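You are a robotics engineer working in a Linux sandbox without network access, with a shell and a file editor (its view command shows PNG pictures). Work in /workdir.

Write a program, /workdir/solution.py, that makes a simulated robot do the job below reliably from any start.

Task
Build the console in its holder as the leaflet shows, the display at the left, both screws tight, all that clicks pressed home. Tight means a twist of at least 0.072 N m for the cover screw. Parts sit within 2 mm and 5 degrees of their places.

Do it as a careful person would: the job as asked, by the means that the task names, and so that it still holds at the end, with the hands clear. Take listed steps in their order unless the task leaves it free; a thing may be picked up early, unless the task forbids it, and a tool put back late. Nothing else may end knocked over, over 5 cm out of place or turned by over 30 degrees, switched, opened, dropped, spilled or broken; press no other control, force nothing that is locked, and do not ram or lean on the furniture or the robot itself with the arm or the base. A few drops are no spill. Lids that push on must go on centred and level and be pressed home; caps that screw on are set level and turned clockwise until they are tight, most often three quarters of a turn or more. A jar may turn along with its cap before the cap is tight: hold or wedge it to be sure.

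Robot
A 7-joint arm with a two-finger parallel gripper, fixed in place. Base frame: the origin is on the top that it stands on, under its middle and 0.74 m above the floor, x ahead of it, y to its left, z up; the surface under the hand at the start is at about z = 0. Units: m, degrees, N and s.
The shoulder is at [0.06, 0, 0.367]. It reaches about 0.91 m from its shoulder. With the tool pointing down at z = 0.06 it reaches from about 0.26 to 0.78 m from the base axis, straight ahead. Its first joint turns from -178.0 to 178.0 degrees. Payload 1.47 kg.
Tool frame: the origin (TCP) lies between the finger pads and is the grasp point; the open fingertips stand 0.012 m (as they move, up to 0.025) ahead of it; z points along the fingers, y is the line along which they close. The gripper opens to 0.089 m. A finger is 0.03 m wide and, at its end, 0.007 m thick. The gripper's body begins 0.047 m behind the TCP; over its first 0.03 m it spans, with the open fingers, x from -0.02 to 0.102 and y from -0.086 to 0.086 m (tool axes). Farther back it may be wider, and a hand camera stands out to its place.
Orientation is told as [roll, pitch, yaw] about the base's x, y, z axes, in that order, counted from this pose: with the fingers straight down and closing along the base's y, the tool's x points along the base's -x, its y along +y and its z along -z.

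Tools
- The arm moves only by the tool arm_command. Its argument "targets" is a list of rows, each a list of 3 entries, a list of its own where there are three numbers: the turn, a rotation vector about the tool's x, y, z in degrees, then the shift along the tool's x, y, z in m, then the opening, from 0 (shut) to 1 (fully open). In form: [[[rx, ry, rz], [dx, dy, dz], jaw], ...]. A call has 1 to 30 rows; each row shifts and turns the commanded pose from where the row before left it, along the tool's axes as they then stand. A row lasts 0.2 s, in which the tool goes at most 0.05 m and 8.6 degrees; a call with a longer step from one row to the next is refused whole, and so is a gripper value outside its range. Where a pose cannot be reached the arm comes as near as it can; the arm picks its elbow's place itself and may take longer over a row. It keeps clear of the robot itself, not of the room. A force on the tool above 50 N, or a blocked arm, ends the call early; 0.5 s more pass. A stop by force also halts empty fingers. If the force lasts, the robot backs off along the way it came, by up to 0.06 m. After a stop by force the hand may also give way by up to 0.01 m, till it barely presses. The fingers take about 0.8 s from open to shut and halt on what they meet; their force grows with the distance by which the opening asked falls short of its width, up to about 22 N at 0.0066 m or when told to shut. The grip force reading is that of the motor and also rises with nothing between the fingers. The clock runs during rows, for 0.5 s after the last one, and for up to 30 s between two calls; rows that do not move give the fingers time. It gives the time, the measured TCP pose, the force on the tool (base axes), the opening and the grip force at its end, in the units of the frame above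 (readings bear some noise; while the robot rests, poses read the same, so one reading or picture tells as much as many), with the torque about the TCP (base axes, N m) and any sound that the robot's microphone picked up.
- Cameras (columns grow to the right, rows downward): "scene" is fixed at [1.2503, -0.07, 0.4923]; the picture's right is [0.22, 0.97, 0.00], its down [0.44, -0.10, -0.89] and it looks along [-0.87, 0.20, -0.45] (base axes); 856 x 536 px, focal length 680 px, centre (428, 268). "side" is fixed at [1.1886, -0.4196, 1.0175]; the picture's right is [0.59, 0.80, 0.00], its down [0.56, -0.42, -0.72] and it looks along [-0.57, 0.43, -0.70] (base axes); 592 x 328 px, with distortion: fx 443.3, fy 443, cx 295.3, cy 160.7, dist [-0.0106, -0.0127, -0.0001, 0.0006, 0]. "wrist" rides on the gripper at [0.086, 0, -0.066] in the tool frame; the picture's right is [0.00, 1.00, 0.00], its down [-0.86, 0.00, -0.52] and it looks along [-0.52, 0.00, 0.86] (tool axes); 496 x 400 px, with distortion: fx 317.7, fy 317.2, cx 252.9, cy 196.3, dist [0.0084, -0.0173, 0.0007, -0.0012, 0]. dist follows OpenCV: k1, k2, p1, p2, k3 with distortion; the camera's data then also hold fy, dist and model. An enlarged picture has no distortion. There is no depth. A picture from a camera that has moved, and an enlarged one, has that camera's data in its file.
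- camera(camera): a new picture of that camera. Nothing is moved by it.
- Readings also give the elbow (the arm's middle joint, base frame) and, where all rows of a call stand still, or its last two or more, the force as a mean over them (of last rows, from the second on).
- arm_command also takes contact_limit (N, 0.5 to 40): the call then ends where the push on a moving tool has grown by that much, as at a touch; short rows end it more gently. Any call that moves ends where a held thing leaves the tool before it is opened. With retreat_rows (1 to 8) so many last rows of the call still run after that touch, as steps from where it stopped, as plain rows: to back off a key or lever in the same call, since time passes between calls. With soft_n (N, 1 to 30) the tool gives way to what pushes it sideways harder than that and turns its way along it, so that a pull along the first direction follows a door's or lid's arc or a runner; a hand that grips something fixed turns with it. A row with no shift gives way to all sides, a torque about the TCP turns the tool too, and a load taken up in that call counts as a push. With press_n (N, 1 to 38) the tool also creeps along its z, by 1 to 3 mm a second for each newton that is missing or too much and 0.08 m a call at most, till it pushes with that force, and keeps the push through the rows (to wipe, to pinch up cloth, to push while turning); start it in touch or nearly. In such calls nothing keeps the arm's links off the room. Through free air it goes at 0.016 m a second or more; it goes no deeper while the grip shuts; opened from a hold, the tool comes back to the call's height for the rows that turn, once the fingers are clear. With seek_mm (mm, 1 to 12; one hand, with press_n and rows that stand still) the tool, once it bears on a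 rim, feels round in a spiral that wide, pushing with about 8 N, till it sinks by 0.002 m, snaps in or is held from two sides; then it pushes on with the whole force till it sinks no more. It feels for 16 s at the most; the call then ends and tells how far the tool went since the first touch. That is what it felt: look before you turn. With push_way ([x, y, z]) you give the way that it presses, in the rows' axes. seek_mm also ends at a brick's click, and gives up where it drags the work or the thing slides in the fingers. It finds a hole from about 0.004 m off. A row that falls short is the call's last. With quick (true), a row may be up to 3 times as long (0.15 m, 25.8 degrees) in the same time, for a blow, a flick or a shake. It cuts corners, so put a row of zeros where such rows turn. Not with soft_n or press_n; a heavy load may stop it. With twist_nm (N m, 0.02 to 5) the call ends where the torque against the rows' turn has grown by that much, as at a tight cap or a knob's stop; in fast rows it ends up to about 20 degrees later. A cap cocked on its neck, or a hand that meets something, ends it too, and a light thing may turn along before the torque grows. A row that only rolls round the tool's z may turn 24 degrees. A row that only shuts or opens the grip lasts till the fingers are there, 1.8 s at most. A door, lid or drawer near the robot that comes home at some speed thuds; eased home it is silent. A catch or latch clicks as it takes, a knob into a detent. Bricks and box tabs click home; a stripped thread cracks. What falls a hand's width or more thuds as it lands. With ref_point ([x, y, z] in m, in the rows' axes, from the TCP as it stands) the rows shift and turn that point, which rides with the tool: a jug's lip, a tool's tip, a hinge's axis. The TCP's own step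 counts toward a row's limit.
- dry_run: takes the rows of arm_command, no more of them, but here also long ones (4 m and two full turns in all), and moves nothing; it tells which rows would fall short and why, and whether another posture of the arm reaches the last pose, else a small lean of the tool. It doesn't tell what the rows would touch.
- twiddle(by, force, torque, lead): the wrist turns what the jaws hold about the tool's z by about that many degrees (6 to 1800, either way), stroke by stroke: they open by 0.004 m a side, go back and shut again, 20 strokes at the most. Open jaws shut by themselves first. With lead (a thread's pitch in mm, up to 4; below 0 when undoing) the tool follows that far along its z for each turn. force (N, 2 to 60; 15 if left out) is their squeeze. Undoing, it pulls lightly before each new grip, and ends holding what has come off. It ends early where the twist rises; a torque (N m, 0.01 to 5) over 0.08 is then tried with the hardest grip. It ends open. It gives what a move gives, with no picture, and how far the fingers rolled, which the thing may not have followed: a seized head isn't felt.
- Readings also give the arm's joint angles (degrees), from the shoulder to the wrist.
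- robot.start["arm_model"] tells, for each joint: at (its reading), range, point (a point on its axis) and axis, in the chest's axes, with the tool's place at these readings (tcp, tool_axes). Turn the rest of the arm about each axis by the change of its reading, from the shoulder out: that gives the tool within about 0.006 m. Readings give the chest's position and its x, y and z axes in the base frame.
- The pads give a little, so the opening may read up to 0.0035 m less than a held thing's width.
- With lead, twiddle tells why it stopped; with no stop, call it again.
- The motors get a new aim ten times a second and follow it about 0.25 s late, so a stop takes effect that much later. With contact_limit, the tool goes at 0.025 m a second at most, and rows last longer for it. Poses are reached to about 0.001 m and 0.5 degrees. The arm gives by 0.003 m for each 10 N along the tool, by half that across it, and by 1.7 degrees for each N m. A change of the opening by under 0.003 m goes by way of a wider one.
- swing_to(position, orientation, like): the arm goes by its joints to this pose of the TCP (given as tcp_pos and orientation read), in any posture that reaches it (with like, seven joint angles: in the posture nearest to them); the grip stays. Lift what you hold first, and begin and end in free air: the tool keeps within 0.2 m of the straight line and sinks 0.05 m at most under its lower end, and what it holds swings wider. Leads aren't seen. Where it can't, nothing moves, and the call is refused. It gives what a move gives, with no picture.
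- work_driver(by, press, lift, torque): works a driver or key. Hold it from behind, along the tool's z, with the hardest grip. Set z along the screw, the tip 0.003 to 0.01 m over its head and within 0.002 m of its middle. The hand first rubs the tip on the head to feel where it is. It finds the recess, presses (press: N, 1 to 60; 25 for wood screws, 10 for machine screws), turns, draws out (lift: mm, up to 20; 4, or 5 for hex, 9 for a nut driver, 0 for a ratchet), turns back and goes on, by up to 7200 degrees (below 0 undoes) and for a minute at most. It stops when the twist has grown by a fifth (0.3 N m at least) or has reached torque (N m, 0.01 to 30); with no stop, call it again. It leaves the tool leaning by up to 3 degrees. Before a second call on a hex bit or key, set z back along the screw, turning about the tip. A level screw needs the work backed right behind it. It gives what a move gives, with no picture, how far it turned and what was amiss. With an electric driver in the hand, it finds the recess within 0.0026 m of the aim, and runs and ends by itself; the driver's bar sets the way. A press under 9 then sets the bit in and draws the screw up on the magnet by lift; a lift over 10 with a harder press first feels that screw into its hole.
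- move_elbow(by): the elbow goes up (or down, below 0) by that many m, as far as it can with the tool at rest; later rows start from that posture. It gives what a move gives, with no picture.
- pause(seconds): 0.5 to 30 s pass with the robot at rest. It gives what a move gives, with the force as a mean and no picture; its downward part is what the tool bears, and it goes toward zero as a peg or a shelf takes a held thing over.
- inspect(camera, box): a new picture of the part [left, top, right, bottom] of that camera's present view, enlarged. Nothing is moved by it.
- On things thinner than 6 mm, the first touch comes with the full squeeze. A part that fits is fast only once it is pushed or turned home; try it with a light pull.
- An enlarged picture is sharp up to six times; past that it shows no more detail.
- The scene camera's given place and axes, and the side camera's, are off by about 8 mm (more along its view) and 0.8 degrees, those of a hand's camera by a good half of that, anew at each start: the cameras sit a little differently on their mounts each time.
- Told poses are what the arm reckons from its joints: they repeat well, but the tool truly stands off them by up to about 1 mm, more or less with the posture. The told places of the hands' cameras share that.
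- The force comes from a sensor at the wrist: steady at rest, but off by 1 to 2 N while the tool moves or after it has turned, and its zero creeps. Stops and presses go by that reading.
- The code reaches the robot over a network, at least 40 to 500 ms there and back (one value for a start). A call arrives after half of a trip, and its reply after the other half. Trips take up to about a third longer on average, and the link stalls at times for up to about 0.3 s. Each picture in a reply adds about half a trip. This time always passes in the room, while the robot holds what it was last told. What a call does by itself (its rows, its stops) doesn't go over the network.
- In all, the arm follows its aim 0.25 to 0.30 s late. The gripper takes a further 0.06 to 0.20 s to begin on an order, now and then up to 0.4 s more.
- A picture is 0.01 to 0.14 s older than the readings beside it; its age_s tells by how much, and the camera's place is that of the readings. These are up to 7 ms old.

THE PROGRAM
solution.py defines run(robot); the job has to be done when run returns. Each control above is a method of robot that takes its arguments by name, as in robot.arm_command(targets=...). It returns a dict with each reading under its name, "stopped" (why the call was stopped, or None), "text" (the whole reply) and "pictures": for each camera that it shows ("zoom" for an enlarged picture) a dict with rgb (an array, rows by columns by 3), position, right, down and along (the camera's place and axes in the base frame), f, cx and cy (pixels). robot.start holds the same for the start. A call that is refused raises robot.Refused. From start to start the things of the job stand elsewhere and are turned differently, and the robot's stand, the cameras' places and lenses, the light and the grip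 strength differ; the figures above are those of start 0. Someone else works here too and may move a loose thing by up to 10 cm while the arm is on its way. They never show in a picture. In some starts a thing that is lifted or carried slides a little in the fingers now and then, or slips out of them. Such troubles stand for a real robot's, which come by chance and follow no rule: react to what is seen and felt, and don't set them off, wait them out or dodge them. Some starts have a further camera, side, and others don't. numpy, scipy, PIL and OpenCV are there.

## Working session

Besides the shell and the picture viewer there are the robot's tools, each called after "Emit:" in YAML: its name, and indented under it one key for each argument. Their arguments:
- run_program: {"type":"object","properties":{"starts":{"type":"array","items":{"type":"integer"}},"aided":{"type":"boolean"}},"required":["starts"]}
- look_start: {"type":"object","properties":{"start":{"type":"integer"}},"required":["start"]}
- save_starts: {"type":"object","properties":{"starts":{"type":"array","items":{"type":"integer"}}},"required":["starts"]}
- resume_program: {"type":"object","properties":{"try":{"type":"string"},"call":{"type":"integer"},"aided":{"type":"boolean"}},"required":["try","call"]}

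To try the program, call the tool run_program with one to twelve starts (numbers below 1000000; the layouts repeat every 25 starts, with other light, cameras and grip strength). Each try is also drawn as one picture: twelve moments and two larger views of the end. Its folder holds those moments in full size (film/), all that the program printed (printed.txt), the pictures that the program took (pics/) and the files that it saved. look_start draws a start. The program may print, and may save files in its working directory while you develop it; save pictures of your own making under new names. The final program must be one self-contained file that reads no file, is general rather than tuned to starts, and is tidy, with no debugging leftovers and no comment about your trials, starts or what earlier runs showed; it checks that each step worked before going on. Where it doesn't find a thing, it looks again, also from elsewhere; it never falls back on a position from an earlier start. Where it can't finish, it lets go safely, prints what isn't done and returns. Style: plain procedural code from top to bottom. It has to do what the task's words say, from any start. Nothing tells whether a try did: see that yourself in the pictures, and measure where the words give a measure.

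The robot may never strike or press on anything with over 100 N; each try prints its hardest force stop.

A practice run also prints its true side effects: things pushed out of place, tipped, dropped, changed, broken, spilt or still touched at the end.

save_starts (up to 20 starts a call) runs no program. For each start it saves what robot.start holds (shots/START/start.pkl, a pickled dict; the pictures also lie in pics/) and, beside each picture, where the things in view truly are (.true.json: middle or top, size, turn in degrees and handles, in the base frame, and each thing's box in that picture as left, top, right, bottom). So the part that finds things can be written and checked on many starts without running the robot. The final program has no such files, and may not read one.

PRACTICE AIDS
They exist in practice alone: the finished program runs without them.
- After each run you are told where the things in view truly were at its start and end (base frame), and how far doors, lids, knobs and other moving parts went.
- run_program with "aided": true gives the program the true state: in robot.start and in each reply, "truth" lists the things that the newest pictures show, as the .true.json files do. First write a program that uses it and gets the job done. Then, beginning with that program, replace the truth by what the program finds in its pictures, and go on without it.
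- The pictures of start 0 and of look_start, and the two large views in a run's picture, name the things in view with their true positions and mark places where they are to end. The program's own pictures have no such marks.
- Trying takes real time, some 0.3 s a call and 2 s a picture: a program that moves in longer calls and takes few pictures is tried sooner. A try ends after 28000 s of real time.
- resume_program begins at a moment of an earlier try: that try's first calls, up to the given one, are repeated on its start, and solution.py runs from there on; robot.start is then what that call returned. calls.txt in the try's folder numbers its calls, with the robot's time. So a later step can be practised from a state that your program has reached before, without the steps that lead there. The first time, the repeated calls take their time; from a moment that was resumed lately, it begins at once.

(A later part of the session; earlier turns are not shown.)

```bash
cd /workdir; cat src/j_screw.py; cat dev/mk.py; cat dev/v2.py; diff <(python dev/mk.py >/dev/null; cat solution.py) runs/038_start9/solution.py | tail -70
```

```text
# ---------------------------------------------------------------- the screwdriver
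# It is taken steeply from behind and then tipped on the table till it points along the fingers.

STEEP = 58.0
FROM_BEHIND = shift(-70, 0, 26.3) @ turn(z=180) @ DOWN @ turn(y=STEEP)
STROKE = 270.0
LONG_STROKES = 6
BIT_PUSH = 8.0
SEATING = 0.03
TIGHT = 0.095
ZERO_DRIFT = 0.001
SCREW_HEIGHT = 17.5


def driver_tip(rig):
    """Where the driver's tip is, in the tool's frame."""
    return (rig["held"] @ DRIVER_TIP)[:3, 3]


def slant_of(rig):
    """The angle by which the driver's tip stands off the tool's axis, toward the camera."""
    return np.degrees(np.arctan2(*driver_tip(rig)[[0, 2]]))


def measure_driver(rig, swivel):
    """Measures how the driver sits in the hand; tells whether it was seen well."""
    shape, tip = driver_shape(), rig["tool"] @ rig["held"] @ DRIVER_TIP
    views = [look(rig, corners((33 + 6 * swivel, 33, 206), tip, 8)), look(rig, corners((20 + 6 * swivel, 20, 40), tip, 10))]
    fits = []
    for tilt in np.arange(-swivel, swivel + 0.1, 0.75):
        pose = rig["tool"] @ turn(y=tilt) @ rig["held"] @ DRIVER_TIP
        pose = search(shape, [pose], views[0], (3, 3, 2 + swivel), pose)[0]
        for reach in (2, 0.8):
            pose, share = refine(shape, pose, views, (2, 1, 2, 1, 2, 0.01), pose @ shift(z=165), reach)
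        fits.append((pose, share))
    pose, share = max(fits, key=lambda fit: fit[1])
    if share > 0.6:
        rig["held"] = inverse(rig["tool"]) @ pose @ inverse(DRIVER_TIP)
    return share > 0.6 or (swivel < 9 and measure_driver(rig, 9))


def tipping_pose(rig, site, slant):
    """The tool's pose, turned as the site is, with the driver at this slant and its tip on the site."""
    return site @ shift(*-apply(turn(y=slant), (0, 0, length(driver_tip(rig)))))


def tipping_site(rig, lean, slants, near):
    """A spot on the table, and a way to lean the hand, where there is room to tip the driver through these slants."""
    things, hand = obstacles(rig, "driver"), hand_points(33 + FINGER_ROOM)
    for spot in free_spots(rig, "driver", near):
        for yaw in (0, 30, -30, 60, -60, 90, -90, 120, -120, 150, -150, 180):
            site = spot @ turn(z=180 + yaw) @ DOWN @ turn(y=lean)
            tools = [tipping_pose(rig, site, slant) for slant in slants]
            drivers = [site @ turn(y=slant) @ turn(x=180) @ inverse(DRIVER_TIP) for slant in slants]
            if all(in_reach(tool, 25) and cv2.pointPolygonTest(rig["table"], tuple(tool[:2, 3]), True) > 45 for tool in tools):
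                if min(gaps_to(things[1:], hand, tools).min(), gaps_to(things[1:], part_points("driver"), drivers).min()) > 20:
                    if all(effort(rig, tool, hand, things) < EASY for tool in tools):
                        return site
    raise RuntimeError("there is no room on the table to turn the screwdriver")


def tip_driver(rig, lean, slant, near):
    """Sets the driver's tip on the table and lowers the hand round it, so that it swivels between the fingers."""
    site = tipping_site(rig, lean, (slant_of(rig), slant), near)
    if not carry(rig, shift(z=25) @ tipping_pose(rig, site, slant_of(rig)) @ rig["held"]):
        return False
    measure_driver(rig, 3)
    first = slant_of(rig)
    move(rig, [shift(z=10) @ tipping_pose(rig, site, first)])
    touch(rig, shift(z=-3) @ tipping_pose(rig, site, first), 2.0)
    move(rig, [shift(z=-1) @ tipping_pose(rig, site, angle) for angle in np.linspace(first, slant, 9)], step=6.0)
    rig["held"] = turn(y=slant - first) @ rig["held"]
    return still_held(rig)


def line_up_driver(rig):
    """Swivels the driver till its tip lies on the tool's axis; tells whether it does."""
    if not tip_driver(rig, -42, 4, rig["tool"]):
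        return False
    for _ in range(4):
        measure_driver(rig, 2.25)
        tip = driver_tip(rig)
        if tip[0] < 3.5:
            break
        move(rig, [rig["aim"] @ shift(tip[0] - 1.5, 0, tip[2] - length(tip))], step=5.0)
        rig["held"] = turn(y=-slant_of(rig)) @ rig["held"]
    return still_held(rig)


def lay_driver_down(rig, near):
    if tip_driver(rig, STEEP, 23.0, near):
        tip = rig["tool"] @ rig["held"] @ DRIVER_TIP
        release(rig, upright(*tip[:2, 3], 0, yaw_of(rig["tool"])) @ shift(-DRIVER_TIP[0, 3]), 14)


def over_screw(rig, name, roll, height, centring=1.2):
    """The tool's pose with the driver's tip this high over the head of the loose screw.

    The hand circles round the tip, but keeps a little nearer to the screw, which draws the tip toward the tool's axis.
    """
    head, tip = seat_of(rig, name) @ shift(z=SCREW_HEIGHT + height), driver_tip(rig)
    tip[:2] *= max(0.0, 1 - centring / (length(tip[:2]) + 1e-9))
    return upright(*head[:3, 3], bearing_of(head) + roll + 180) @ DOWN @ shift(*-tip)


def tip_height(rig, name):
    return rig["tool"][2, 3] - over_screw(rig, name, 0, 0)[2, 3]


def roll_through(rig, poses):
    reply = note(rig, rig["robot"].arm_command(targets=rows_through(rig["aim"], poses, 0)))
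    rig["aim"] = rig["tool"] if reply["stopped"] else poses[-1]


def torque(rig):
    return rig["reply"]["wrist_torque"][2]


def drive(rig, name, roll, angle):
    """Turns the bit clockwise from this roll while pushing on it; gives the torque that is then read."""
    height = tip_height(rig, name)
    turned = np.r_[0, np.linspace(2, angle - 2, int(angle / 12) + 2), angle, angle]
    poses = [bearing_down(rig, over_screw(rig, name, roll - part, height - part / 450), BIT_PUSH) for part in turned]
    roll_through(rig, poses)
    return torque(rig)


def stroke(rig, name, step):
    """Sets the bit into the screw, turns it step by step as far as the wrist goes or till it is tight, and lifts it out.

    Gives the twist that the screw bore. The sensor's zero wanders as the wrist rolls, so that is told by how far
    the reading falls as the bit lets go.
    """
    touch(rig, shift(z=-9 - tip_height(rig, name)) @ rig["aim"], 2.0, 1.0)
    swing(rig, over_screw(rig, name, STROKE / 2, tip_height(rig, name)))
    roll, twist, tare = STROKE / 2, 0.0, torque(rig)
    while roll > -STROKE / 2 - 25 * (twist > SEATING) and twist < TIGHT and still_held(rig):
        angle = 6.0 if twist > SEATING else min(step, 90.0 if roll > 100 else roll + STROKE / 2)
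        reading = drive(rig, name, roll, angle)
        tare += min(0.7 * (reading - tare), ZERO_DRIFT * angle)
        roll, twist = roll - angle, reading - tare
    height = tip_height(rig, name)
    for _ in range(8):
        if torque(rig) - tare > 0.01 and twist > SEATING:
            roll += 1.0
            move(rig, [bearing_down(rig, over_screw(rig, name, roll, height), 4)], settle=1)
    move(rig, [over_screw(rig, name, roll, height), over_screw(rig, name, roll, height + 7)], step=4.0)
    borne = tare + twist - torque(rig)
    roll_through(rig, [rig["aim"] @ turn(z=-part) for part in np.linspace(0, STROKE / 2 - roll, 15)[1:]])
    return borne


def tighten(rig, name):
    """Runs a screw down with the driver till it bears the twist, twice over if that comes early; tells whether it does."""
    if not carry(rig, over_screw(rig, name, STROKE / 2, 12) @ rig["held"]):
        return False
    twists = [0.0]
    for _ in range(20):
        if not measure_driver(rig, 1.5) or length(driver_tip(rig) - [0, 0, 174]) > 18:
            return False
        seat = seat_of(rig, name)
        measure_built(rig, "cover", look(rig, corners((50, 50, 18), seat)), seat, [(PARTS["driver"]["shape"], rig["tool"] @ rig["held"])])
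        move(rig, [over_screw(rig, name, STROKE / 2, min(3.0, tip_height(rig, name)), centring=0)], settle=1)
        due = rig["strokes"][name] >= LONG_STROKES
        twists.append(stroke(rig, name, 6.0 if twists[-1] > SEATING + 0.01 else 18.0 if due else 180.0))
        rig["strokes"][name] += 1
        if not still_held(rig) or min(twists[-1 if due else -2:]) > TIGHT:
            return still_held(rig)
        swing(rig, rig["aim"], postures(rig, rig["aim"])[0])
    raise RuntimeError(f"the {name} does not get tight")


def put_driver_back(rig, home):
    places = [home @ shift(x, y) for x, y in ((0, 0), (15, 0), (-15, 0), (0, 15), (0, -15), (30, 0), (-30, 0))]
    for place in places:
        grips = [(grip, width, 0) for _, grip, width in islice(workable(rig, "driver", moving_grips("driver", place)), 4)]
        if grips:
            fetch(rig, "driver", grips)
            if set_down(rig, place):
                return
    raise RuntimeError("the screwdriver could not be put back")


def tighten_screws(rig):
    locate(rig, "driver")
    home, loose = rig["poses"]["driver"], ["left screw", "right screw"]
    for _ in range(4):
        fetch(rig, "driver", [(FROM_BEHIND, 33, 0)])
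        if line_up_driver(rig):
            while loose and still_held(rig) and tighten(rig, loose[0]):
                loose.pop(0)
        if still_held(rig):
            lay_driver_down(rig, home)
        if not loose:
            put_driver_back(rig, home)
            return
    raise RuntimeError("the screws could not be tightened")


"""mk.py            -> solution.py with harness
mk.py RUN CALL   -> resume harness
mk.py final"""
import sys,glob,pickle,base64,zlib
s=''.join(open(f).read() for f in sorted(glob.glob('/workdir/src/[a-z]_*.py')))
if sys.argv[1:]!=['final']: s+=open('/workdir/dev/h1.py').read()
if len(sys.argv)>2:
    R=pickle.load(open(glob.glob(f'/workdir/runs/{sys.argv[1]}*')[0]+'/rigs.pkl','rb')); c=int(sys.argv[2])
    s+=f'''
_nm,_a,_rig,_w=pickle.loads(zlib.decompress(base64.b64decode({base64.b64encode(zlib.compress(R[c]))!r})))
CALLS[0]={c}
def new_rig(robot):
    rig=dict(_rig,robot=robot,wrist=dict(_w,rgb=np.zeros((400,496,3),np.uint8))); rig['finger sights']=[0]; note(rig,robot.start if 'tcp_pos' in robot.start else robot.pause(seconds=0.5))
    rig['fixtures']['wall']=(WALL,rig['fixtures']['wall'][1])
    return rig
def survey(rig): pass
STEPS=STEPS[STEPS.index(_a[0]) if _nm=='fit_part' else 10:]
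'''
    if len(sys.argv)>3: s+=f'STEPS=STEPS[:{sys.argv[3]}]\n'
open('/workdir/solution.py','w').write(s)
import sys,pickle,glob,re,time
sys.path.insert(0,'/workdir/dev')
exec(open('/workdir/dev/vis.py').read())
for f in sorted(glob.glob('/workdir/src/*.py')): exec(open(f).read())
def logof(run,pat='.'):
    out=[]
    for i,l in enumerate(pickle.load(open(sorted(glob.glob(f'/workdir/runs/{run}')or glob.glob(f'/workdir/runs/{run}*'))[-1]+'/log.pkl','rb'))):
        if re.search(pat,f"{i}:{l['tag']}"):
            rgb=cv2.imdecode(l['png'],1); out.append(dict(l,i=i,rgb=rgb,light=rgb.astype(np.float32),hiders=[(finger_solids(l['width']),l['tool'])] if 'mount' in l else []))
    return out
def shape_of(n): return n if not isinstance(n,str) else PARTS[n]['shape'] if n in PARTS else HOLDER
if __name__=='__main__' and sys.argv[0].endswith('v2.py'):
    V=logof(sys.argv[1],sys.argv[2]); a=sys.argv[3:]+[None]*3; cols=int(a[0] or 4); sc=float(a[1] or 1)
    ims=[overlay(v,[] if a[2] else [(shape_of(n),T) for n,T in v['fits']],max(1,int(sc)),.7) for v in V]
    if any('mount' in v for v in V): ims=[i if 'mount' in v else cv2.resize(i[:,96:760],(496*max(1,int(sc)),400*max(1,int(sc))),interpolation=cv2.INTER_AREA) for i,v in zip(ims,V)]
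    save(ims,cols,min(sc,1),labels=[f"{v['i']}:{v['tag']}" for v in V]); print(len(V))
1917a1918,1944
> def drop(rig,name,at):
>     locate(rig,name)
>     for o in islice(workable(rig,name,moving_grips(name,rig['poses'][name])),3):
>         goal=at if at is not None else shift(z=70)@o[0]
>         if at is not None and roll_of(goal@o[1])>130: goal=goal@turn(z=180)
>         if name in rig['poses'] and take(rig,name,*o): break
>     else: print('no take',name); return
>     if carry(rig,goal):
>         set_fingers(rig,rig['width']+25); rig['poses'][name]=rig['tool']@rig['held']; rig['holding']=None
>     place=rig['poses'].get(name,rig['tool']); n=len(LOG)
>     for v in vantages_over(place): view_from(rig,*v)
>     t=rig['robot'].camera(camera='wrist').get('truth')
>     DATA.append((name,place,list(range(n,len(LOG))),t,pickle.dumps({k:rig[k] for k in('holder','poses','fixtures','table','table colour','built','misses')})))
>     rig['poses'][name]=upright(*place[:2,3],20*(at is not None),yaw_of(place))
>     pickle.dump(DATA,open('data.pkl','wb'))
> DATA=[]
> def _run(robot):
>     rig=new_rig(robot); survey(rig); H=rig['holder']; P=rig['poses']; k=int(round(P['shell'][0,3]))
>     if P['shell'][1,3]<-200:
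>         fit_part(rig,'shell'); drop(rig,'key board',seat_of(rig,'key board')@shift(2,2,24)); drop(rig,'display board',H@upright(-80,12,62,35)); drop(rig,'window',P['knob']@shift(15,0,70))
>         drop(rig,'beeper',None); drop(rig,'yellow button',None); drop(rig,'right screw',None)
>     elif P['shell'][1,3]>250:
>         drop(rig,'shell',H@upright(8,10,62,12)); drop(rig,'display board',P['green button']@shift(20,5,70)); drop(rig,'knob',None); drop(rig,'window',None); drop(rig,'safety tag',None); drop(rig,'driver',H@upright(-60,-20,70,60))
>     else:
>         for n in STEPS[:2]: fit_part(rig,n)
>         drop(rig,'key board',H@upright(50,-18,62,-25)); drop(rig,'cover',H@upright(-15,14,62,8)); drop(rig,'driver',H@upright(40,-60,75,-20)); drop(rig,'green button',None); drop(rig,'safety tag',None)
>     rise(rig)
```

```bash
cd /workdir; python dev/mk.py; tail -5 solution.py; cat dev/h1.py
```

```text
    t=time.process_time()
    try: _run(Spy(robot))
    except Exception: traceback.print_exc()
    print('calls',CALLS[0],'time %.0f cpu %.0f'%(NOW[0],time.process_time()-t),'odd',sum('!' in l for l in TRACE))
    pickle.dump(LOG,open('log.pkl','wb')); pickle.dump(RIGS,open('rigs.pkl','wb')); open('trace.txt','w').write('\n'.join(TRACE)+'\n')

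# ---- dev harness
import pickle, time, traceback, base64, zlib
np.set_printoptions(precision=1,suppress=True,linewidth=200)
LOG=[]; STACK=[]; CALLS=[0]; NOW=[0.0]; TRACE=[]; RIGS={}
def say(*a):
    TRACE.append('%4d %6.1f '%(CALLS[0],NOW[0])+'  '*len(STACK)+' '.join(str(x) for x in a))
def short(x):
    if isinstance(x,np.ndarray) and x.shape==(4,4):
        return '<%.1f %.1f %.1f y%.1f t%.1f>'%(*x[:3,3],yaw_of(x),min(tilt_of(x),tilt_of(x@DOWN)))
    if isinstance(x,(float,np.floating)): return '%.3g'%x if abs(x)<10 else '%.1f'%x
    if isinstance(x,(tuple,list)): return '('+' '.join(short(y) for y in x[:5])+')'
    if isinstance(x,dict) or callable(x) or hasattr(x,'__next__'): return ''
    return str(x)
def keep(rig,v,tag):
    LOG.append(dict({k:v[k] for k in('f','centre','pose','tool','told')},png=cv2.imencode('.png',v['rgb'])[1],tag=tag,width=rig['width'],mount=rig['mount'],fits=[])); v['log']=LOG[-1]; v['n']=len(LOG)-1
_look=look
def look(rig,points=None):
    v=_look(rig,points)
    if 'panorama' not in STACK: keep(rig,v,'/'.join(s[:9] for s in STACK[-2:])+':'+str(CALLS[0]))
    return v
_pan=panorama
def panorama(rig):
    STACK.append('panorama'); v=_pan(rig); STACK.pop(); keep(rig,v,'pan'); say('panorama',len(LOG)-1); return v
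_refine=refine
def refine(shape,pose,views,*a,**k):
    r=_refine(shape,pose,views,*a,**k)
    if not set(STACK)&{'spot_parts','calibrate_mount','find_leaflet'}:
        n=next((n for n in PARTS if PARTS[n]['shape'] is shape),'holder' if shape is HOLDER else shape)
        for v in views:
            if 'log' in v: v['log']['fits']=[f for f in v['log']['fits'] if not(f[0] is n or (isinstance(n,str) and f[0]==n))]+[(n,r[0])]
        if 'measure_driver' not in STACK: say('refine',n if isinstance(n,str) else '',[v.get('n') for v in views],'%.2f'%r[1],to_six(inverse(pose)@r[0]).round(2).tolist())
    return r
def traced(name,extra=None):
    f=globals()[name]
    def g(*a,**k):
        at=len(TRACE); say(name,*[short(x) for x in a]); STACK.append(name)
        try: r=f(*a,**k)
        finally: STACK.pop()
        tail='-> '+short(r)+(' '+extra(a[0]) if extra else '')
        if len(TRACE)==at+1: TRACE[-1]+=' '+tail
        else: say(name,tail)
        return r
    globals()[name]=g
FORCE=lambda rig:'F%s w%.1f'%(force(rig),rig['width'])
for n in 'survey holder_bearing calibrate_mount find_leaflet polish_mount travel approach relocate set_down put_in offer press_home looks_seated put_aside fetch tip_driver line_up_driver lay_driver_down put_driver_back plan_move stands_proud tipping_site'.split():
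    if n in globals(): traced(n)
for n in 'take release lower push'.split(): traced(n,FORCE)
traced('check_grip',lambda rig:str(to_six(rig['held'])))
traced('measure_driver',lambda rig:str(driver_tip(rig)))
traced('drive',lambda rig:FORCE(rig)+' z%.1f'%rig['tool'][2,3])
traced('stroke')
_spot=spot_parts
def spot_parts(rig,views):
    had=set(rig['poses']); STACK.append('spot_parts'); _spot(rig,views); STACK.pop()
    for n in rig['poses']:
        if n not in had: say('spotted',n,short(rig['poses'][n]))
    for v in views: v['log']['fits']=list(rig['poses'].items())
    say('unknown:',[n for n in PARTS if n not in rig['poses']])
_travel=travel
def travel(rig,goal,*a):
    state=dict({k:v for k,v in rig.items() if k not in('robot','reply','finger sights','wrist')},reply={'joint angles':rig['reply']['joint angles']}); state=pickle.dumps((state,goal)); c=CALLS[0]
    ok=_travel(rig,goal,*a)
    if not ok: RIGS[-c]=state; say('!travel failed',-c,rig['reply']['joint angles'],short(rig['tool']))
    return ok
def marked(name):
    f=globals()[name]
    def g(rig,*a):
        RIGS[CALLS[0]]=pickle.dumps((name,a,{k:v for k,v in rig.items() if k not in('robot','reply','finger sights','wrist')},{k:v for k,v in rig['wrist'].items() if k in('f','centre','told')}))
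        return f(rig,*a)
    globals()[name]=g; traced(name)
for n in('fit_part','tighten_screws','tighten'): marked(n)
class Spy:
    def __init__(s,r): s.r=r; s.start=r.start; s.Refused=r.Refused
    def __getattr__(s,k):
        def f(**a):
            CALLS[0]+=1
            try: r=getattr(s.r,k)(**a)
            except s.Refused as e: say('!REFUSED',k,str(e)[:200]); raise
            NOW[0]=r.get('time',NOW[0])
            if r.get('stopped') and 'contact_limit' not in a: say('!STOP',k,r['stopped'][:160])
            for l in r['text'].splitlines():
                if l.startswith('heard'): say('!'+l[:100] if 'snap' not in l else l[:60])
            return r
        return f
_run=run
def run(robot):
    t=time.process_time()
    try: _run(Spy(robot))
    except Exception: traceback.print_exc()
    print('calls',CALLS[0],'time %.0f cpu %.0f'%(NOW[0],time.process_time()-t),'odd',sum('!' in l for l in TRACE))
    pickle.dump(LOG,open('log.pkl','wb')); pickle.dump(RIGS,open('rigs.pkl','wb')); open('trace.txt','w').write('\n'.join(TRACE)+'\n')
```

Emit:
run_program:
  starts: [75,85,89,90,99,76,97,87]

```text
start 75: the program ran to its end; ended at 1343 s after 1012 calls; force stops 0; side effects: none; picture: runs/039_start75/film.png
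truly, at the start (base frame, m): console shell middle [0.235, 0.291, 0.013], turned -93.0 degrees; display board middle [0.158, 0.011, 0.008], turned 71.0 degrees; key board middle [0.357, -0.049, 0.017], turned 45.0 degrees; console cover middle [0.538, 0.21, 0.013], turned -4.0 degrees; green button middle [0.707, 0.077, 0.011], turned -99.0 degrees; yellow button middle [0.581, -0.098, 0.011], turned 97.0 degrees; red button middle [0.587, 0.298, 0.011], turned 78.0 degrees; cover screw middle [0.798, 0.135, 0.017], turned 0.0 degrees; cover screw middle [0.72, 0.155, 0.009], turned -165.0 degrees; beeper middle [0.442, 0.045, 0.008], turned -129.0 degrees; display window middle [0.066, 0.275, 0.005], turned -83.0 degrees; speed knob middle [0.763, 0.082, 0.008], turned 44.0 degrees; safety tag middle [0.583, 0.006, 0.012], turned 49.0 degrees
truly, at the end (base frame, m): console shell middle [0.469, 0.1, 0.021], turned 0.0 degrees; display board middle [0.402, 0.1, 0.023], turned 0.0 degrees; key board middle [0.505, 0.099, 0.032], turned 0.0 degrees; console cover middle [0.469, 0.099, 0.029], turned 0.0 degrees; green button middle [0.469, 0.099, 0.033], turned -99.0 degrees; yellow button middle [0.49, 0.099, 0.033], turned 112.0 degrees; red button middle [0.511, 0.099, 0.033], turned 48.0 degrees; cover screw middle [0.593, 0.1, 0.032], turned -28.0 degrees; beeper middle [0.572, 0.1, 0.019], turned 141.0 degrees; display window middle [0.401, 0.1, 0.039], turned -180.0 degrees; speed knob middle [0.537, 0.099, 0.046], turned 44.0 degrees; safety tag middle [0.57, 0.099, 0.049], turned 0.0 degrees; cross screwdriver middle [0.753, 0.295, 0.012], turned 175.0 degrees; console leaflet middle [0.516, 0.465, 0.133], turned -2.0 degrees
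The console is built.
calls 1012 time 1343 cpu 78 odd 8

start 85: the program ran to its end; ended at 186 s after 208 calls; force stops 0; side effects: none; picture: runs/039_start85/film.png
truly, at the start (base frame, m): console shell middle [0.748, -0.188, 0.013], turned -13.0 degrees; display board middle [0.571, 0.066, 0.008], turned 1.0 degrees; key board middle [0.691, -0.029, 0.017], turned -174.0 degrees; console cover middle [0.21, -0.209, 0.013], turned 177.0 degrees; green button middle [0.143, -0.084, 0.011], turned -94.0 degrees; yellow button middle [0.272, 0.021, 0.011], turned -33.0 degrees; red button middle [0.46, -0.234, 0.011], turned 107.0 degrees; cover screw middle [0.233, -0.13, 0.009], turned -9.0 degrees; cover screw middle [0.068, -0.135, 0.017], turned 180.0 degrees; beeper middle [0.752, -0.079, 0.008], turned 143.0 degrees; display window middle [0.847, -0.051, 0.005], turned -134.0 degrees; speed knob middle [0.466, -0.296, 0.008], turned -63.0 degrees; safety tag middle [0.446, -0.007, 0.012], turned -94.0 degrees
truly, at the end (base frame, m): console shell middle [0.748, -0.188, 0.013], turned -13.0 degrees; display board middle [0.571, 0.066, 0.008], turned 1.0 degrees; key board middle [0.691, -0.029, 0.017], turned -174.0 degrees; console cover middle [0.21, -0.209, 0.013], turned 177.0 degrees; green button middle [0.143, -0.084, 0.011], turned -94.0 degrees; yellow button middle [0.272, 0.021, 0.011], turned -33.0 degrees; red button middle [0.46, -0.234, 0.011], turned 107.0 degrees; cover screw middle [0.233, -0.13, 0.009], turned -9.0 degrees; cover screw middle [0.068, -0.135, 0.017], turned 180.0 degrees; beeper middle [0.752, -0.079, 0.008], turned 143.0 degrees; display window middle [0.847, -0.051, 0.005], turned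 -134.0 degrees; speed knob middle [0.466, -0.296, 0.008], turned -63.0 degrees; safety tag middle [0.446, -0.007, 0.012], turned -94.0 degrees; console leaflet middle [0.446, -0.462, 0.133], turned -179.0 degrees
Stopped because the shell was not found. Not done: shell, display board, key board, beeper, green button, yellow button, red button, cover, left screw, right screw, tightening the screws, window, knob, safety tag.
calls 208 time 182 cpu 49 odd 1

start 89: the program ran to its end; ended at 1086 s after 887 calls; force stops 0; side effects: none; picture: runs/039_start89/film.png
truly, at the start (base frame, m): console shell middle [0.663, -0.181, 0.013], turned -6.0 degrees; display board middle [0.695, 0.019, 0.008], turned 106.0 degrees; key board middle [0.771, -0.092, 0.017], turned 166.0 degrees; console cover middle [0.303, -0.183, 0.013], turned 176.0 degrees; green button middle [0.325, 0.048, 0.011], turned 45.0 degrees; yellow button middle [0.485, 0.075, 0.011], turned -74.0 degrees; red button middle [0.416, 0.049, 0.011], turned -28.0 degrees; cover screw middle [0.229, -0.023, 0.009], turned -134.0 degrees; beeper middle [0.579, 0.029, 0.008], turned 76.0 degrees; display window middle [0.807, 0.099, 0.005], turned 102.0 degrees; speed knob middle [0.413, 0.104, 0.008], turned -81.0 degrees; safety tag middle [0.305, 0.003, 0.012], turned -161.0 degrees; console leaflet middle [0.471, -0.414, 0.133], turned 178.0 degrees; cross screwdriver middle [0.281, -0.259, 0.015], turned -2.0 degrees
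truly, at the end (base frame, m): console shell middle [0.481, -0.051, 0.021], turned 180.0 degrees; display board middle [0.548, -0.051, 0.023], turned 180.0 degrees; key board middle [0.445, -0.051, 0.032], turned -180.0 degrees; console cover middle [0.48, -0.051, 0.029], turned 180.0 degrees; green button middle [0.481, -0.051, 0.033], turned 30.0 degrees; yellow button middle [0.46, -0.051, 0.033], turned -88.0 degrees; red button middle [0.439, -0.051, 0.033], turned -43.0 degrees; cover screw middle [0.605, -0.051, 0.032], turned 154.0 degrees; cover screw middle [0.357, -0.051, 0.032], turned -133.0 degrees; display window middle [0.807, 0.099, 0.005], turned 102.0 degrees; speed knob middle [0.413, 0.104, 0.008], turned -81.0 degrees; safety tag middle [0.305, 0.003, 0.012], turned -161.0 degrees; cross screwdriver middle [0.499, 0.204, 0.015], turned -79.0 degrees; console leaflet middle [0.471, -0.414, 0.133], turned 178.0 degrees
Stopped because the driver was not found. Not done: tightening the screws, window, knob, safety tag.
calls 887 time 1084 cpu 78 odd 2

start 90: the program ran to its end; ended at 183 s after 199 calls; force stops 0; side effects: none; picture: runs/039_start90/film.png
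truly, at the start (base frame, m): console shell middle [0.659, -0.23, 0.013], turned -177.0 degrees; display board middle [0.522, 0.088, 0.008], turned -68.0 degrees; key board middle [0.705, -0.129, 0.017], turned -178.0 degrees; console cover middle [0.28, -0.218, 0.013], turned 179.0 degrees; green button middle [0.253, -0.153, 0.011], turned 97.0 degrees; yellow button middle [0.349, -0.283, 0.011], turned -7.0 degrees; red button middle [0.504, -0.017, 0.011], turned -24.0 degrees; cover screw middle [0.152, -0.135, 0.017], turned 180.0 degrees; cover screw middle [0.118, -0.135, 0.017], turned 180.0 degrees; beeper middle [0.644, -0.3, 0.008], turned -107.0 degrees; display window middle [0.798, -0.331, 0.005], turned -82.0 degrees; speed knob middle [0.593, -0.157, 0.008], turned -96.0 degrees; safety tag middle [0.463, -0.008, 0.012], turned -171.0 degrees; console leaflet middle [0.5, -0.457, 0.133], turned 179.0 degrees; cross screwdriver middle [0.216, -0.286, 0.015], turned 2.0 degrees
truly, at the end (base frame, m): console shell middle [0.48, -0.1, 0.021], turned 180.0 degrees; display board middle [0.522, 0.088, 0.008], turned -68.0 degrees; key board middle [0.705, -0.129, 0.017], turned -178.0 degrees; console cover middle [0.28, -0.218, 0.013], turned 179.0 degrees; green button middle [0.253, -0.153, 0.011], turned 97.0 degrees; yellow button middle [0.349, -0.283, 0.011], turned -7.0 degrees; red button middle [0.504, -0.017, 0.011], turned -24.0 degrees; cover screw middle [0.152, -0.135, 0.017], turned 180.0 degrees; cover screw middle [0.118, -0.135, 0.017], turned 180.0 degrees; beeper middle [0.644, -0.3, 0.008], turned -107.0 degrees; display window middle [0.798, -0.331, 0.005], turned -82.0 degrees; speed knob middle [0.593, -0.157, 0.008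], turned -96.0 degrees; safety tag middle [0.463, -0.008, 0.012], turned -171.0 degrees; console leaflet middle [0.5, -0.457, 0.133], turned 179.0 degrees
Stopped because the shell was not found. Not done: shell, display board, key board, beeper, green button, yellow button, red button, cover, left screw, right screw, tightening the screws, window, knob, safety tag.
calls 199 time 179 cpu 42 odd 2

start 99: the program ran to its end; ended at 1036 s after 886 calls; force stops 0; side effects: none; picture: runs/039_start99/film.png
truly, at the start (base frame, m): console shell middle [0.382, 0.284, 0.013], turned -43.0 degrees; display board middle [0.303, 0.049, 0.008], turned 132.0 degrees; key board middle [0.209, -0.075, 0.017], turned -50.0 degrees; console cover middle [0.695, -0.172, 0.013], turned -50.0 degrees; green button middle [0.461, -0.242, 0.011], turned 2.0 degrees; yellow button middle [0.632, -0.217, 0.011], turned 40.0 degrees; red button middle [0.673, -0.298, 0.011], turned 84.0 degrees; cover screw middle [0.607, -0.406, 0.009], turned -99.0 degrees; cover screw middle [0.754, -0.352, 0.017], turned -45.0 degrees; beeper middle [0.229, 0.146, 0.008], turned -87.0 degrees; display window middle [0.305, 0.195, 0.005], turned -45.0 degrees; speed knob middle [0.526, -0.306, 0.008], turned 45.0 degrees; safety tag middle [0.613, -0.267, 0.012], turned 171.0 degrees; console leaflet middle [0.773, 0.069, 0.133], turned -50.0 degrees
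truly, at the end (base frame, m): console shell middle [0.473, -0.12, 0.021], turned -45.0 degrees; display board middle [0.425, -0.072, 0.023], turned -45.0 degrees; key board middle [0.498, -0.145, 0.032], turned -45.0 degrees; console cover middle [0.473, -0.12, 0.029], turned -45.0 degrees; green button middle [0.473, -0.12, 0.033], turned -13.0 degrees; yellow button middle [0.487, -0.135, 0.033], turned 39.0 degrees; red button middle [0.502, -0.15, 0.033], turned 69.0 degrees; cover screw middle [0.386, -0.032, 0.032], turned -128.0 degrees; cover screw middle [0.561, -0.208, 0.032], turned -73.0 degrees; display window middle [0.305, 0.195, 0.005], turned -45.0 degrees; speed knob middle [0.526, -0.306, 0.008], turned 45.0 degrees; safety tag middle [0.613, -0.267, 0.012], turned 171.0 degrees; console leaflet middle [0.773, 0.069, 0.133], turned -50.0 degrees; cross screwdriver middle [0.375, -0.361, 0.015], turned 54.0 degrees
Stopped because the driver was not found. Not done: tightening the screws, window, knob, safety tag.
calls 886 time 1034 cpu 75 odd 0

start 76: the program ran to its end; ended at 1126 s after 921 calls; force stops 0; side effects: none; picture: runs/039_start76/film.png
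truly, at the start (base frame, m): console shell middle [0.112, 0.298, 0.013], turned 101.0 degrees; display board middle [0.44, 0.335, 0.008], turned -134.0 degrees; key board middle [0.301, 0.166, 0.017], turned 58.0 degrees; console cover middle [0.128, 0.622, 0.013], turned 86.0 degrees; green button middle [0.412, 0.478, 0.011], turned 49.0 degrees; yellow button middle [0.252, 0.694, 0.011], turned -171.0 degrees; red button middle [0.221, 0.706, 0.011], turned -10.0 degrees; cover screw middle [0.295, 0.735, 0.009], turned -163.0 degrees; cover screw middle [0.247, 0.64, 0.009], turned -27.0 degrees; beeper middle [0.443, 0.08, 0.008], turned -166.0 degrees; display window middle [0.236, 0.058, 0.005], turned 85.0 degrees; speed knob middle [0.345, 0.483, 0.008], turned -134.0 degrees; safety tag middle [0.199, 0.556, 0.012], turned -104.0 degrees
truly, at the end (base frame, m): console shell middle [0.25, 0.419, 0.021], turned 90.0 degrees; display board middle [0.249, 0.351, 0.023], turned 90.0 degrees; key board middle [0.249, 0.455, 0.032], turned 90.0 degrees; console cover middle [0.249, 0.419, 0.029], turned 90.0 degrees; green button middle [0.249, 0.419, 0.033], turned 79.0 degrees; yellow button middle [0.249, 0.44, 0.033], turned -155.0 degrees; red button middle [0.249, 0.461, 0.033], turned 5.0 degrees; cover screw middle [0.25, 0.543, 0.032], turned -160.0 degrees; cover screw middle [0.25, 0.295, 0.032], turned -23.0 degrees; beeper middle [0.25, 0.522, 0.019], turned -91.0 degrees; display window middle [0.249, 0.351, 0.039], turned 90.0 degrees; speed knob middle [0.249, 0.487, 0.046], turned -103.0 degrees; safety tag middle [0.186, 0.521, 0.007], turned -117.0 degrees; cross screwdriver middle [0.039, 0.641, 0.015], turned -96.0 degrees; console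 leaflet middle [-0.119, 0.527, 0.133], turned 90.0 degrees
Stopped because the safety tag was not found. Not done: safety tag.
calls 921 time 1124 cpu 65 odd 4

start 97: the program ran to its end; ended at 1326 s after 823 calls; force stops 0; side effects: none; picture: runs/039_start97/film.png
truly, at the start (base frame, m): console shell middle [0.636, -0.262, 0.013], turned 169.0 degrees; display board middle [0.53, 0.046, 0.008], turned 81.0 degrees; key board middle [0.746, -0.134, 0.017], turned 103.0 degrees; console cover middle [0.294, -0.216, 0.013], turned 179.0 degrees; green button middle [0.385, 0.028, 0.011], turned 169.0 degrees; yellow button middle [0.458, 0.023, 0.011], turned -99.0 degrees; red button middle [0.45, -0.036, 0.011], turned 169.0 degrees; cover screw middle [0.298, -0.065, 0.009], turned 103.0 degrees; cover screw middle [0.359, -0.016, 0.009], turned 120.0 degrees; beeper middle [0.826, -0.222, 0.008], turned -37.0 degrees; display window middle [0.811, -0.313, 0.005], turned -95.0 degrees; speed knob middle [0.465, -0.243, 0.008], turned -5.0 degrees; safety tag middle [0.265, 0.142, 0.012], turned -132.0 degrees; cross screwdriver middle [0.24, -0.295, 0.015], turned 0.0 degrees; console leaflet middle [0.456, -0.429, 0.133], turned -179.0 degrees
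truly, at the end (base frame, m): console shell middle [0.479, -0.1, 0.021], turned -180.0 degrees; display board middle [0.548, -0.101, 0.023], turned -180.0 degrees; key board middle [0.444, -0.1, 0.032], turned 180.0 degrees; console cover middle [0.48, -0.1, 0.029], turned -180.0 degrees; green button middle [0.48, -0.101, 0.033], turned 169.0 degrees; yellow button middle [0.459, -0.1, 0.033], turned -100.0 degrees; red button middle [0.438, -0.1, 0.033], turned 169.0 degrees; cover screw middle [0.603, -0.1, 0.032], turned 84.0 degrees; cover screw middle [0.355, -0.1, 0.032], turned 111.0 degrees; beeper middle [0.376, -0.1, 0.019], turned -22.0 degrees; display window middle [0.548, -0.1, 0.039], turned 0.0 degrees; speed knob middle [0.412, -0.1, 0.046], turned 25.0 degrees; safety tag middle [0.379, -0.1, 0.049], turned 180.0 degrees; cross screwdriver middle [0.241, -0.293, 0.015], turned -1.0 degrees; console leaflet middle [0.456, -0.429, 0.133], turned -179.0 degrees
The console is built.
calls 823 time 1326 cpu 54 odd 1

start 87: the program ran to its end; ended at 1118 s after 807 calls; force stops 0; side effects: none; picture: runs/039_start87/film.png
truly, at the start (base frame, m): console shell middle [0.265, 0.412, 0.013], turned 1.0 degrees; display board middle [0.313, 0.076, 0.008], turned -65.0 degrees; key board middle [-0.031, 0.256, 0.017], turned -104.0 degrees; console cover middle [0.586, 0.377, 0.013], turned 3.0 degrees; green button middle [0.668, 0.206, 0.011], turned -65.0 degrees; yellow button middle [0.477, 0.085, 0.011], turned -32.0 degrees; red button middle [0.494, 0.173, 0.011], turned -150.0 degrees; cover screw middle [0.525, 0.137, 0.009], turned 84.0 degrees; cover screw middle [0.616, 0.148, 0.009], turned -4.0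 degrees; beeper middle [0.12, 0.35, 0.008], turned 32.0 degrees; display window middle [0.199, 0.277, 0.005], turned -102.0 degrees; speed knob middle [0.442, 0.127, 0.008], turned -131.0 degrees; safety tag middle [0.61, 0.215, 0.012], turned -148.0 degrees
truly, at the end (base frame, m): console shell middle [0.419, 0.25, 0.021], turned 0.0 degrees; display board middle [0.351, 0.25, 0.023], turned 0.0 degrees; key board middle [0.455, 0.249, 0.032], turned 0.0 degrees; console cover middle [0.419, 0.25, 0.029], turned 0.0 degrees; green button middle [0.419, 0.25, 0.033], turned -80.0 degrees; yellow button middle [0.44, 0.249, 0.033], turned -48.0 degrees; red button middle [0.461, 0.249, 0.033], turned -165.0 degrees; cover screw middle [0.295, 0.25, 0.032], turned 61.0 degrees; cover screw middle [0.543, 0.25, 0.032], turned -35.0 degrees; beeper middle [0.522, 0.25, 0.019], turned -43.0 degrees; display window middle [0.351, 0.25, 0.039], turned 180.0 degrees; speed knob middle [0.487, 0.249, 0.046], turned -146.0 degrees; safety tag middle [0.52, 0.249, 0.049], turned 178.0 degrees; cross screwdriver middle [0.702, 0.47, 0.015], turned -174.0 degrees; console leaflet middle [0.349, 0.61, 0.133], turned 1.0 degrees
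The console is built.
calls 807 time 1118 cpu 57 odd 5
```

```bash
cd /workdir; for s in 85 90; do echo == $s; grep -v "spotted\|panorama" runs/039_start$s/trace.txt | sed -n '/fit_part/,$p' | cut -c1-190 | head -48; done
```

```text
== 85
  52   48.4 fit_part  shell
  52   48.4   fetch  shell ((<-0.0 0.0 30.1 y180.0 t0.0> 52 0.00129) (<0.0 -0.0 30.1 y-0.0 t0.0> 52 1.63))
  52   48.4     relocate  shell 
  52   48.4       plan_move  shell  -> ((<747.4 -187.9 -0.0 y-12.9 t0.0> <-5.6 0.0 32.5 y-0.0 t15.0> 52) <489.4 191.2 0.0 y-3.6 t0.0>)
  52   48.4       take  shell <747.4 -187.9 -0.0 y-12.9 t0.0> <-5.6 0.0 32.5 y-0.0 t15.0> 52
  53   66.8         approach  shell <747.4 -187.9 -0.0 y-12.9 t0.0> <-5.6 0.0 32.5 y-0.0 t15.0>
  53   66.8           travel  <667.7 -169.7 84.6 y-12.9 t15.0> <741.9 -186.7 32.5 y-12.9 t15.0> -> True
  56   70.6           refine shell [9] 0.52 [-0.58, 0.5, -0.0, 0.0, -0.01, -0.37]
  56   70.6           refine shell [9] 0.45 [-0.05, -0.42, -0.0, -0.0, 0.0, -0.35]
  56   70.6         approach -> None
  56   70.6       take -> False F[ 0.1 -0.3  0.1] w60.8
  56   70.6     relocate -> False
  56   70.6     travel  <684.3 -170.7 296.7 y-15.3 t34.9> -> True
  70   76.5     unknown: []
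  70   76.5     relocate  shell 
  70   76.5       plan_move  shell  -> ((<748.2 -188.4 -0.0 y-12.8 t0.0> <-5.6 0.0 32.5 y-0.0 t15.0> 52) <489.4 191.2 0.0 y-3.5 t0.0>)
  70   76.5       take  shell <748.2 -188.4 -0.0 y-12.8 t0.0> <-5.6 0.0 32.5 y-0.0 t15.0> 52
  71   84.6         approach  shell <748.2 -188.4 -0.0 y-12.8 t0.0> <-5.6 0.0 32.5 y-0.0 t15.0>
  71   84.6           travel  <668.5 -170.3 84.6 y-12.8 t15.0> <742.7 -187.2 32.5 y-12.8 t15.0> -> True
  74   87.2           refine shell [11] 0.56 [0.0, 0.64, -0.0, 0.0, -0.01, 0.24]
  74   87.2           refine shell [11] 0.49 [-0.36, -0.54, -0.0, -0.0, 0.0, 0.24]
  74   87.2         approach -> None
  74   87.2       take -> False F[ 0.4 -0.2 -0.5] w60.8
  74   87.2     relocate -> False
  74   87.2     travel  <684.4 -170.9 296.6 y-15.3 t35.0> -> True
  88   93.1     unknown: ['shell']
  88   93.1     travel  <536.7 -129.0 477.8 y-15.1 t33.0> -> True
 100  102.2     unknown: ['shell']
 100  102.2     travel  <515.2 146.6 484.7 y17.9 t24.0> -> True
 112  112.5     unknown: ['shell']
 112  112.5     travel  <379.1 -356.3 484.7 y-48.1 t24.0> -> True
 124  123.0     unknown: ['shell']
 124  123.0     travel  <306.9 -248.2 266.8 y-45.1 t5.0> -> True
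 136  131.3     unknown: ['shell']
 136  131.3     travel  <404.9 59.9 266.8 y9.9 t5.0> -> True
 148  139.3     unknown: ['shell']
 148  139.3     travel  <325.1 263.8 394.0 y44.9 t15.0> -> True
 160  146.8     unknown: ['shell']
 160  146.8     travel  <710.5 113.0 373.4 y9.9 t42.0> -> True
 172  156.0     unknown: ['shell']
 172  156.0     travel  <599.9 -380.1 373.4 y-35.1 t42.0> -> True
 184  164.8     unknown: ['shell']
 184  164.8     travel  <155.9 -361.5 394.0 y-75.1 t15.0> -> True
 196  173.7     unknown: ['shell']
 196  173.7     travel  <532.6 -127.9 317.6 y-15.1 t12.0> -> True
 208  181.7     unknown: ['shell']
== 90
  54   48.7 fit_part  shell
  54   48.7   fetch  shell ((<-0.0 0.0 30.1 y180.0 t0.0> 52 0.000869))
  54   48.7     take  shell <659.4 -230.4 -0.0 y-177.3 t0.0> <-0.0 0.0 30.1 y180.0 t0.0> 52
  55   67.3       approach  shell <659.4 -230.4 -0.0 y-177.3 t0.0> <-0.0 0.0 30.1 y180.0 t0.0>
  55   67.3         travel  <599.5 -233.2 100.1 y2.7 t0.0> <659.4 -230.4 30.1 y2.7 t0.0> -> True
  58   70.8         refine shell [10] 0.84 [0.62, -0.12, -0.01, -0.0, 0.01, 0.06]
  58   70.8         refine shell [10] 0.67 [0.26, 0.1, -0.0, -0.0, -0.0, 0.06]
  60   73.2         refine shell [10, 11] 0.87 [0.19, 0.13, -0.95, -0.0, 0.0, -0.04]
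  60   73.2       approach -> <658.6 -230.4 -1.0 y-177.2 t0.0>
  63   78.3       refine shell [12] 0.86 [0.01, -0.16, 0.01, -0.06, -0.05, 0.04]
  63   78.3     take -> True F[-0.3  0.1  0.4] w52.0
  63   78.3   fetch -> None
  63   78.3   put_in  shell
  63   78.3     travel  <480.1 -100.3 59.7 y-0.1 t0.2>
  66   83.5       !STOP arm_command stopped in row 2: the held thing left the tool; the commanded pose is now the measured one
  66   83.5     travel -> False
  66   83.5     !travel failed -63 [-13.7, 20.0, 0.2, 136.8, 0.1, 23.6, -13.3] <477.7 -100.1 92.9 y-0.3 t0.4>
  66   83.5   put_in -> False
  66   83.5   fetch  shell ((<-0.0 0.0 30.1 y180.0 t0.0> 52 0.000869))
  66   83.5     travel  <485.5 -102.0 304.8 y-13.5 t23.9> -> True
  79   88.4     unknown: ['shell']
  79   88.4     travel  <540.3 -114.8 477.8 y-13.4 t33.0> -> True
  91   95.9     unknown: ['shell']
  91   95.9     travel  <510.7 160.1 484.7 y19.6 t24.0> -> True
 103  103.3     unknown: ['shell']
 103  103.3     travel  <389.6 -346.6 484.7 y-46.4 t24.0> -> True
 115  113.3     unknown: ['shell']
 115  113.3     travel  <314.2 -240.7 266.8 y-43.4 t5.0> -> True
 127  121.4     unknown: ['shell']
 127  121.4     travel  <403.0 70.1 266.8 y11.6 t5.0> -> True
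 139  129.8     unknown: ['shell']
 139  129.8     travel  <317.2 271.6 394.0 y46.6 t15.0> -> True
 151  137.7     unknown: ['shell']
 151  137.7     travel  <706.9 132.3 373.4 y11.6 t42.0> -> True
 163  148.9     unknown: ['shell']
 163  148.9     travel  <610.9 -363.9 373.4 y-33.4 t42.0> -> True
 175  159.7     unknown: ['shell']
 175  159.7     travel  <166.6 -358.5 394.0 y-73.4 t15.0> -> True
 187  168.0     unknown: ['shell']
 187  168.0     travel  <536.2 -113.8 317.6 y-13.4 t12.0> -> True
 199  178.8     unknown: ['shell']
```

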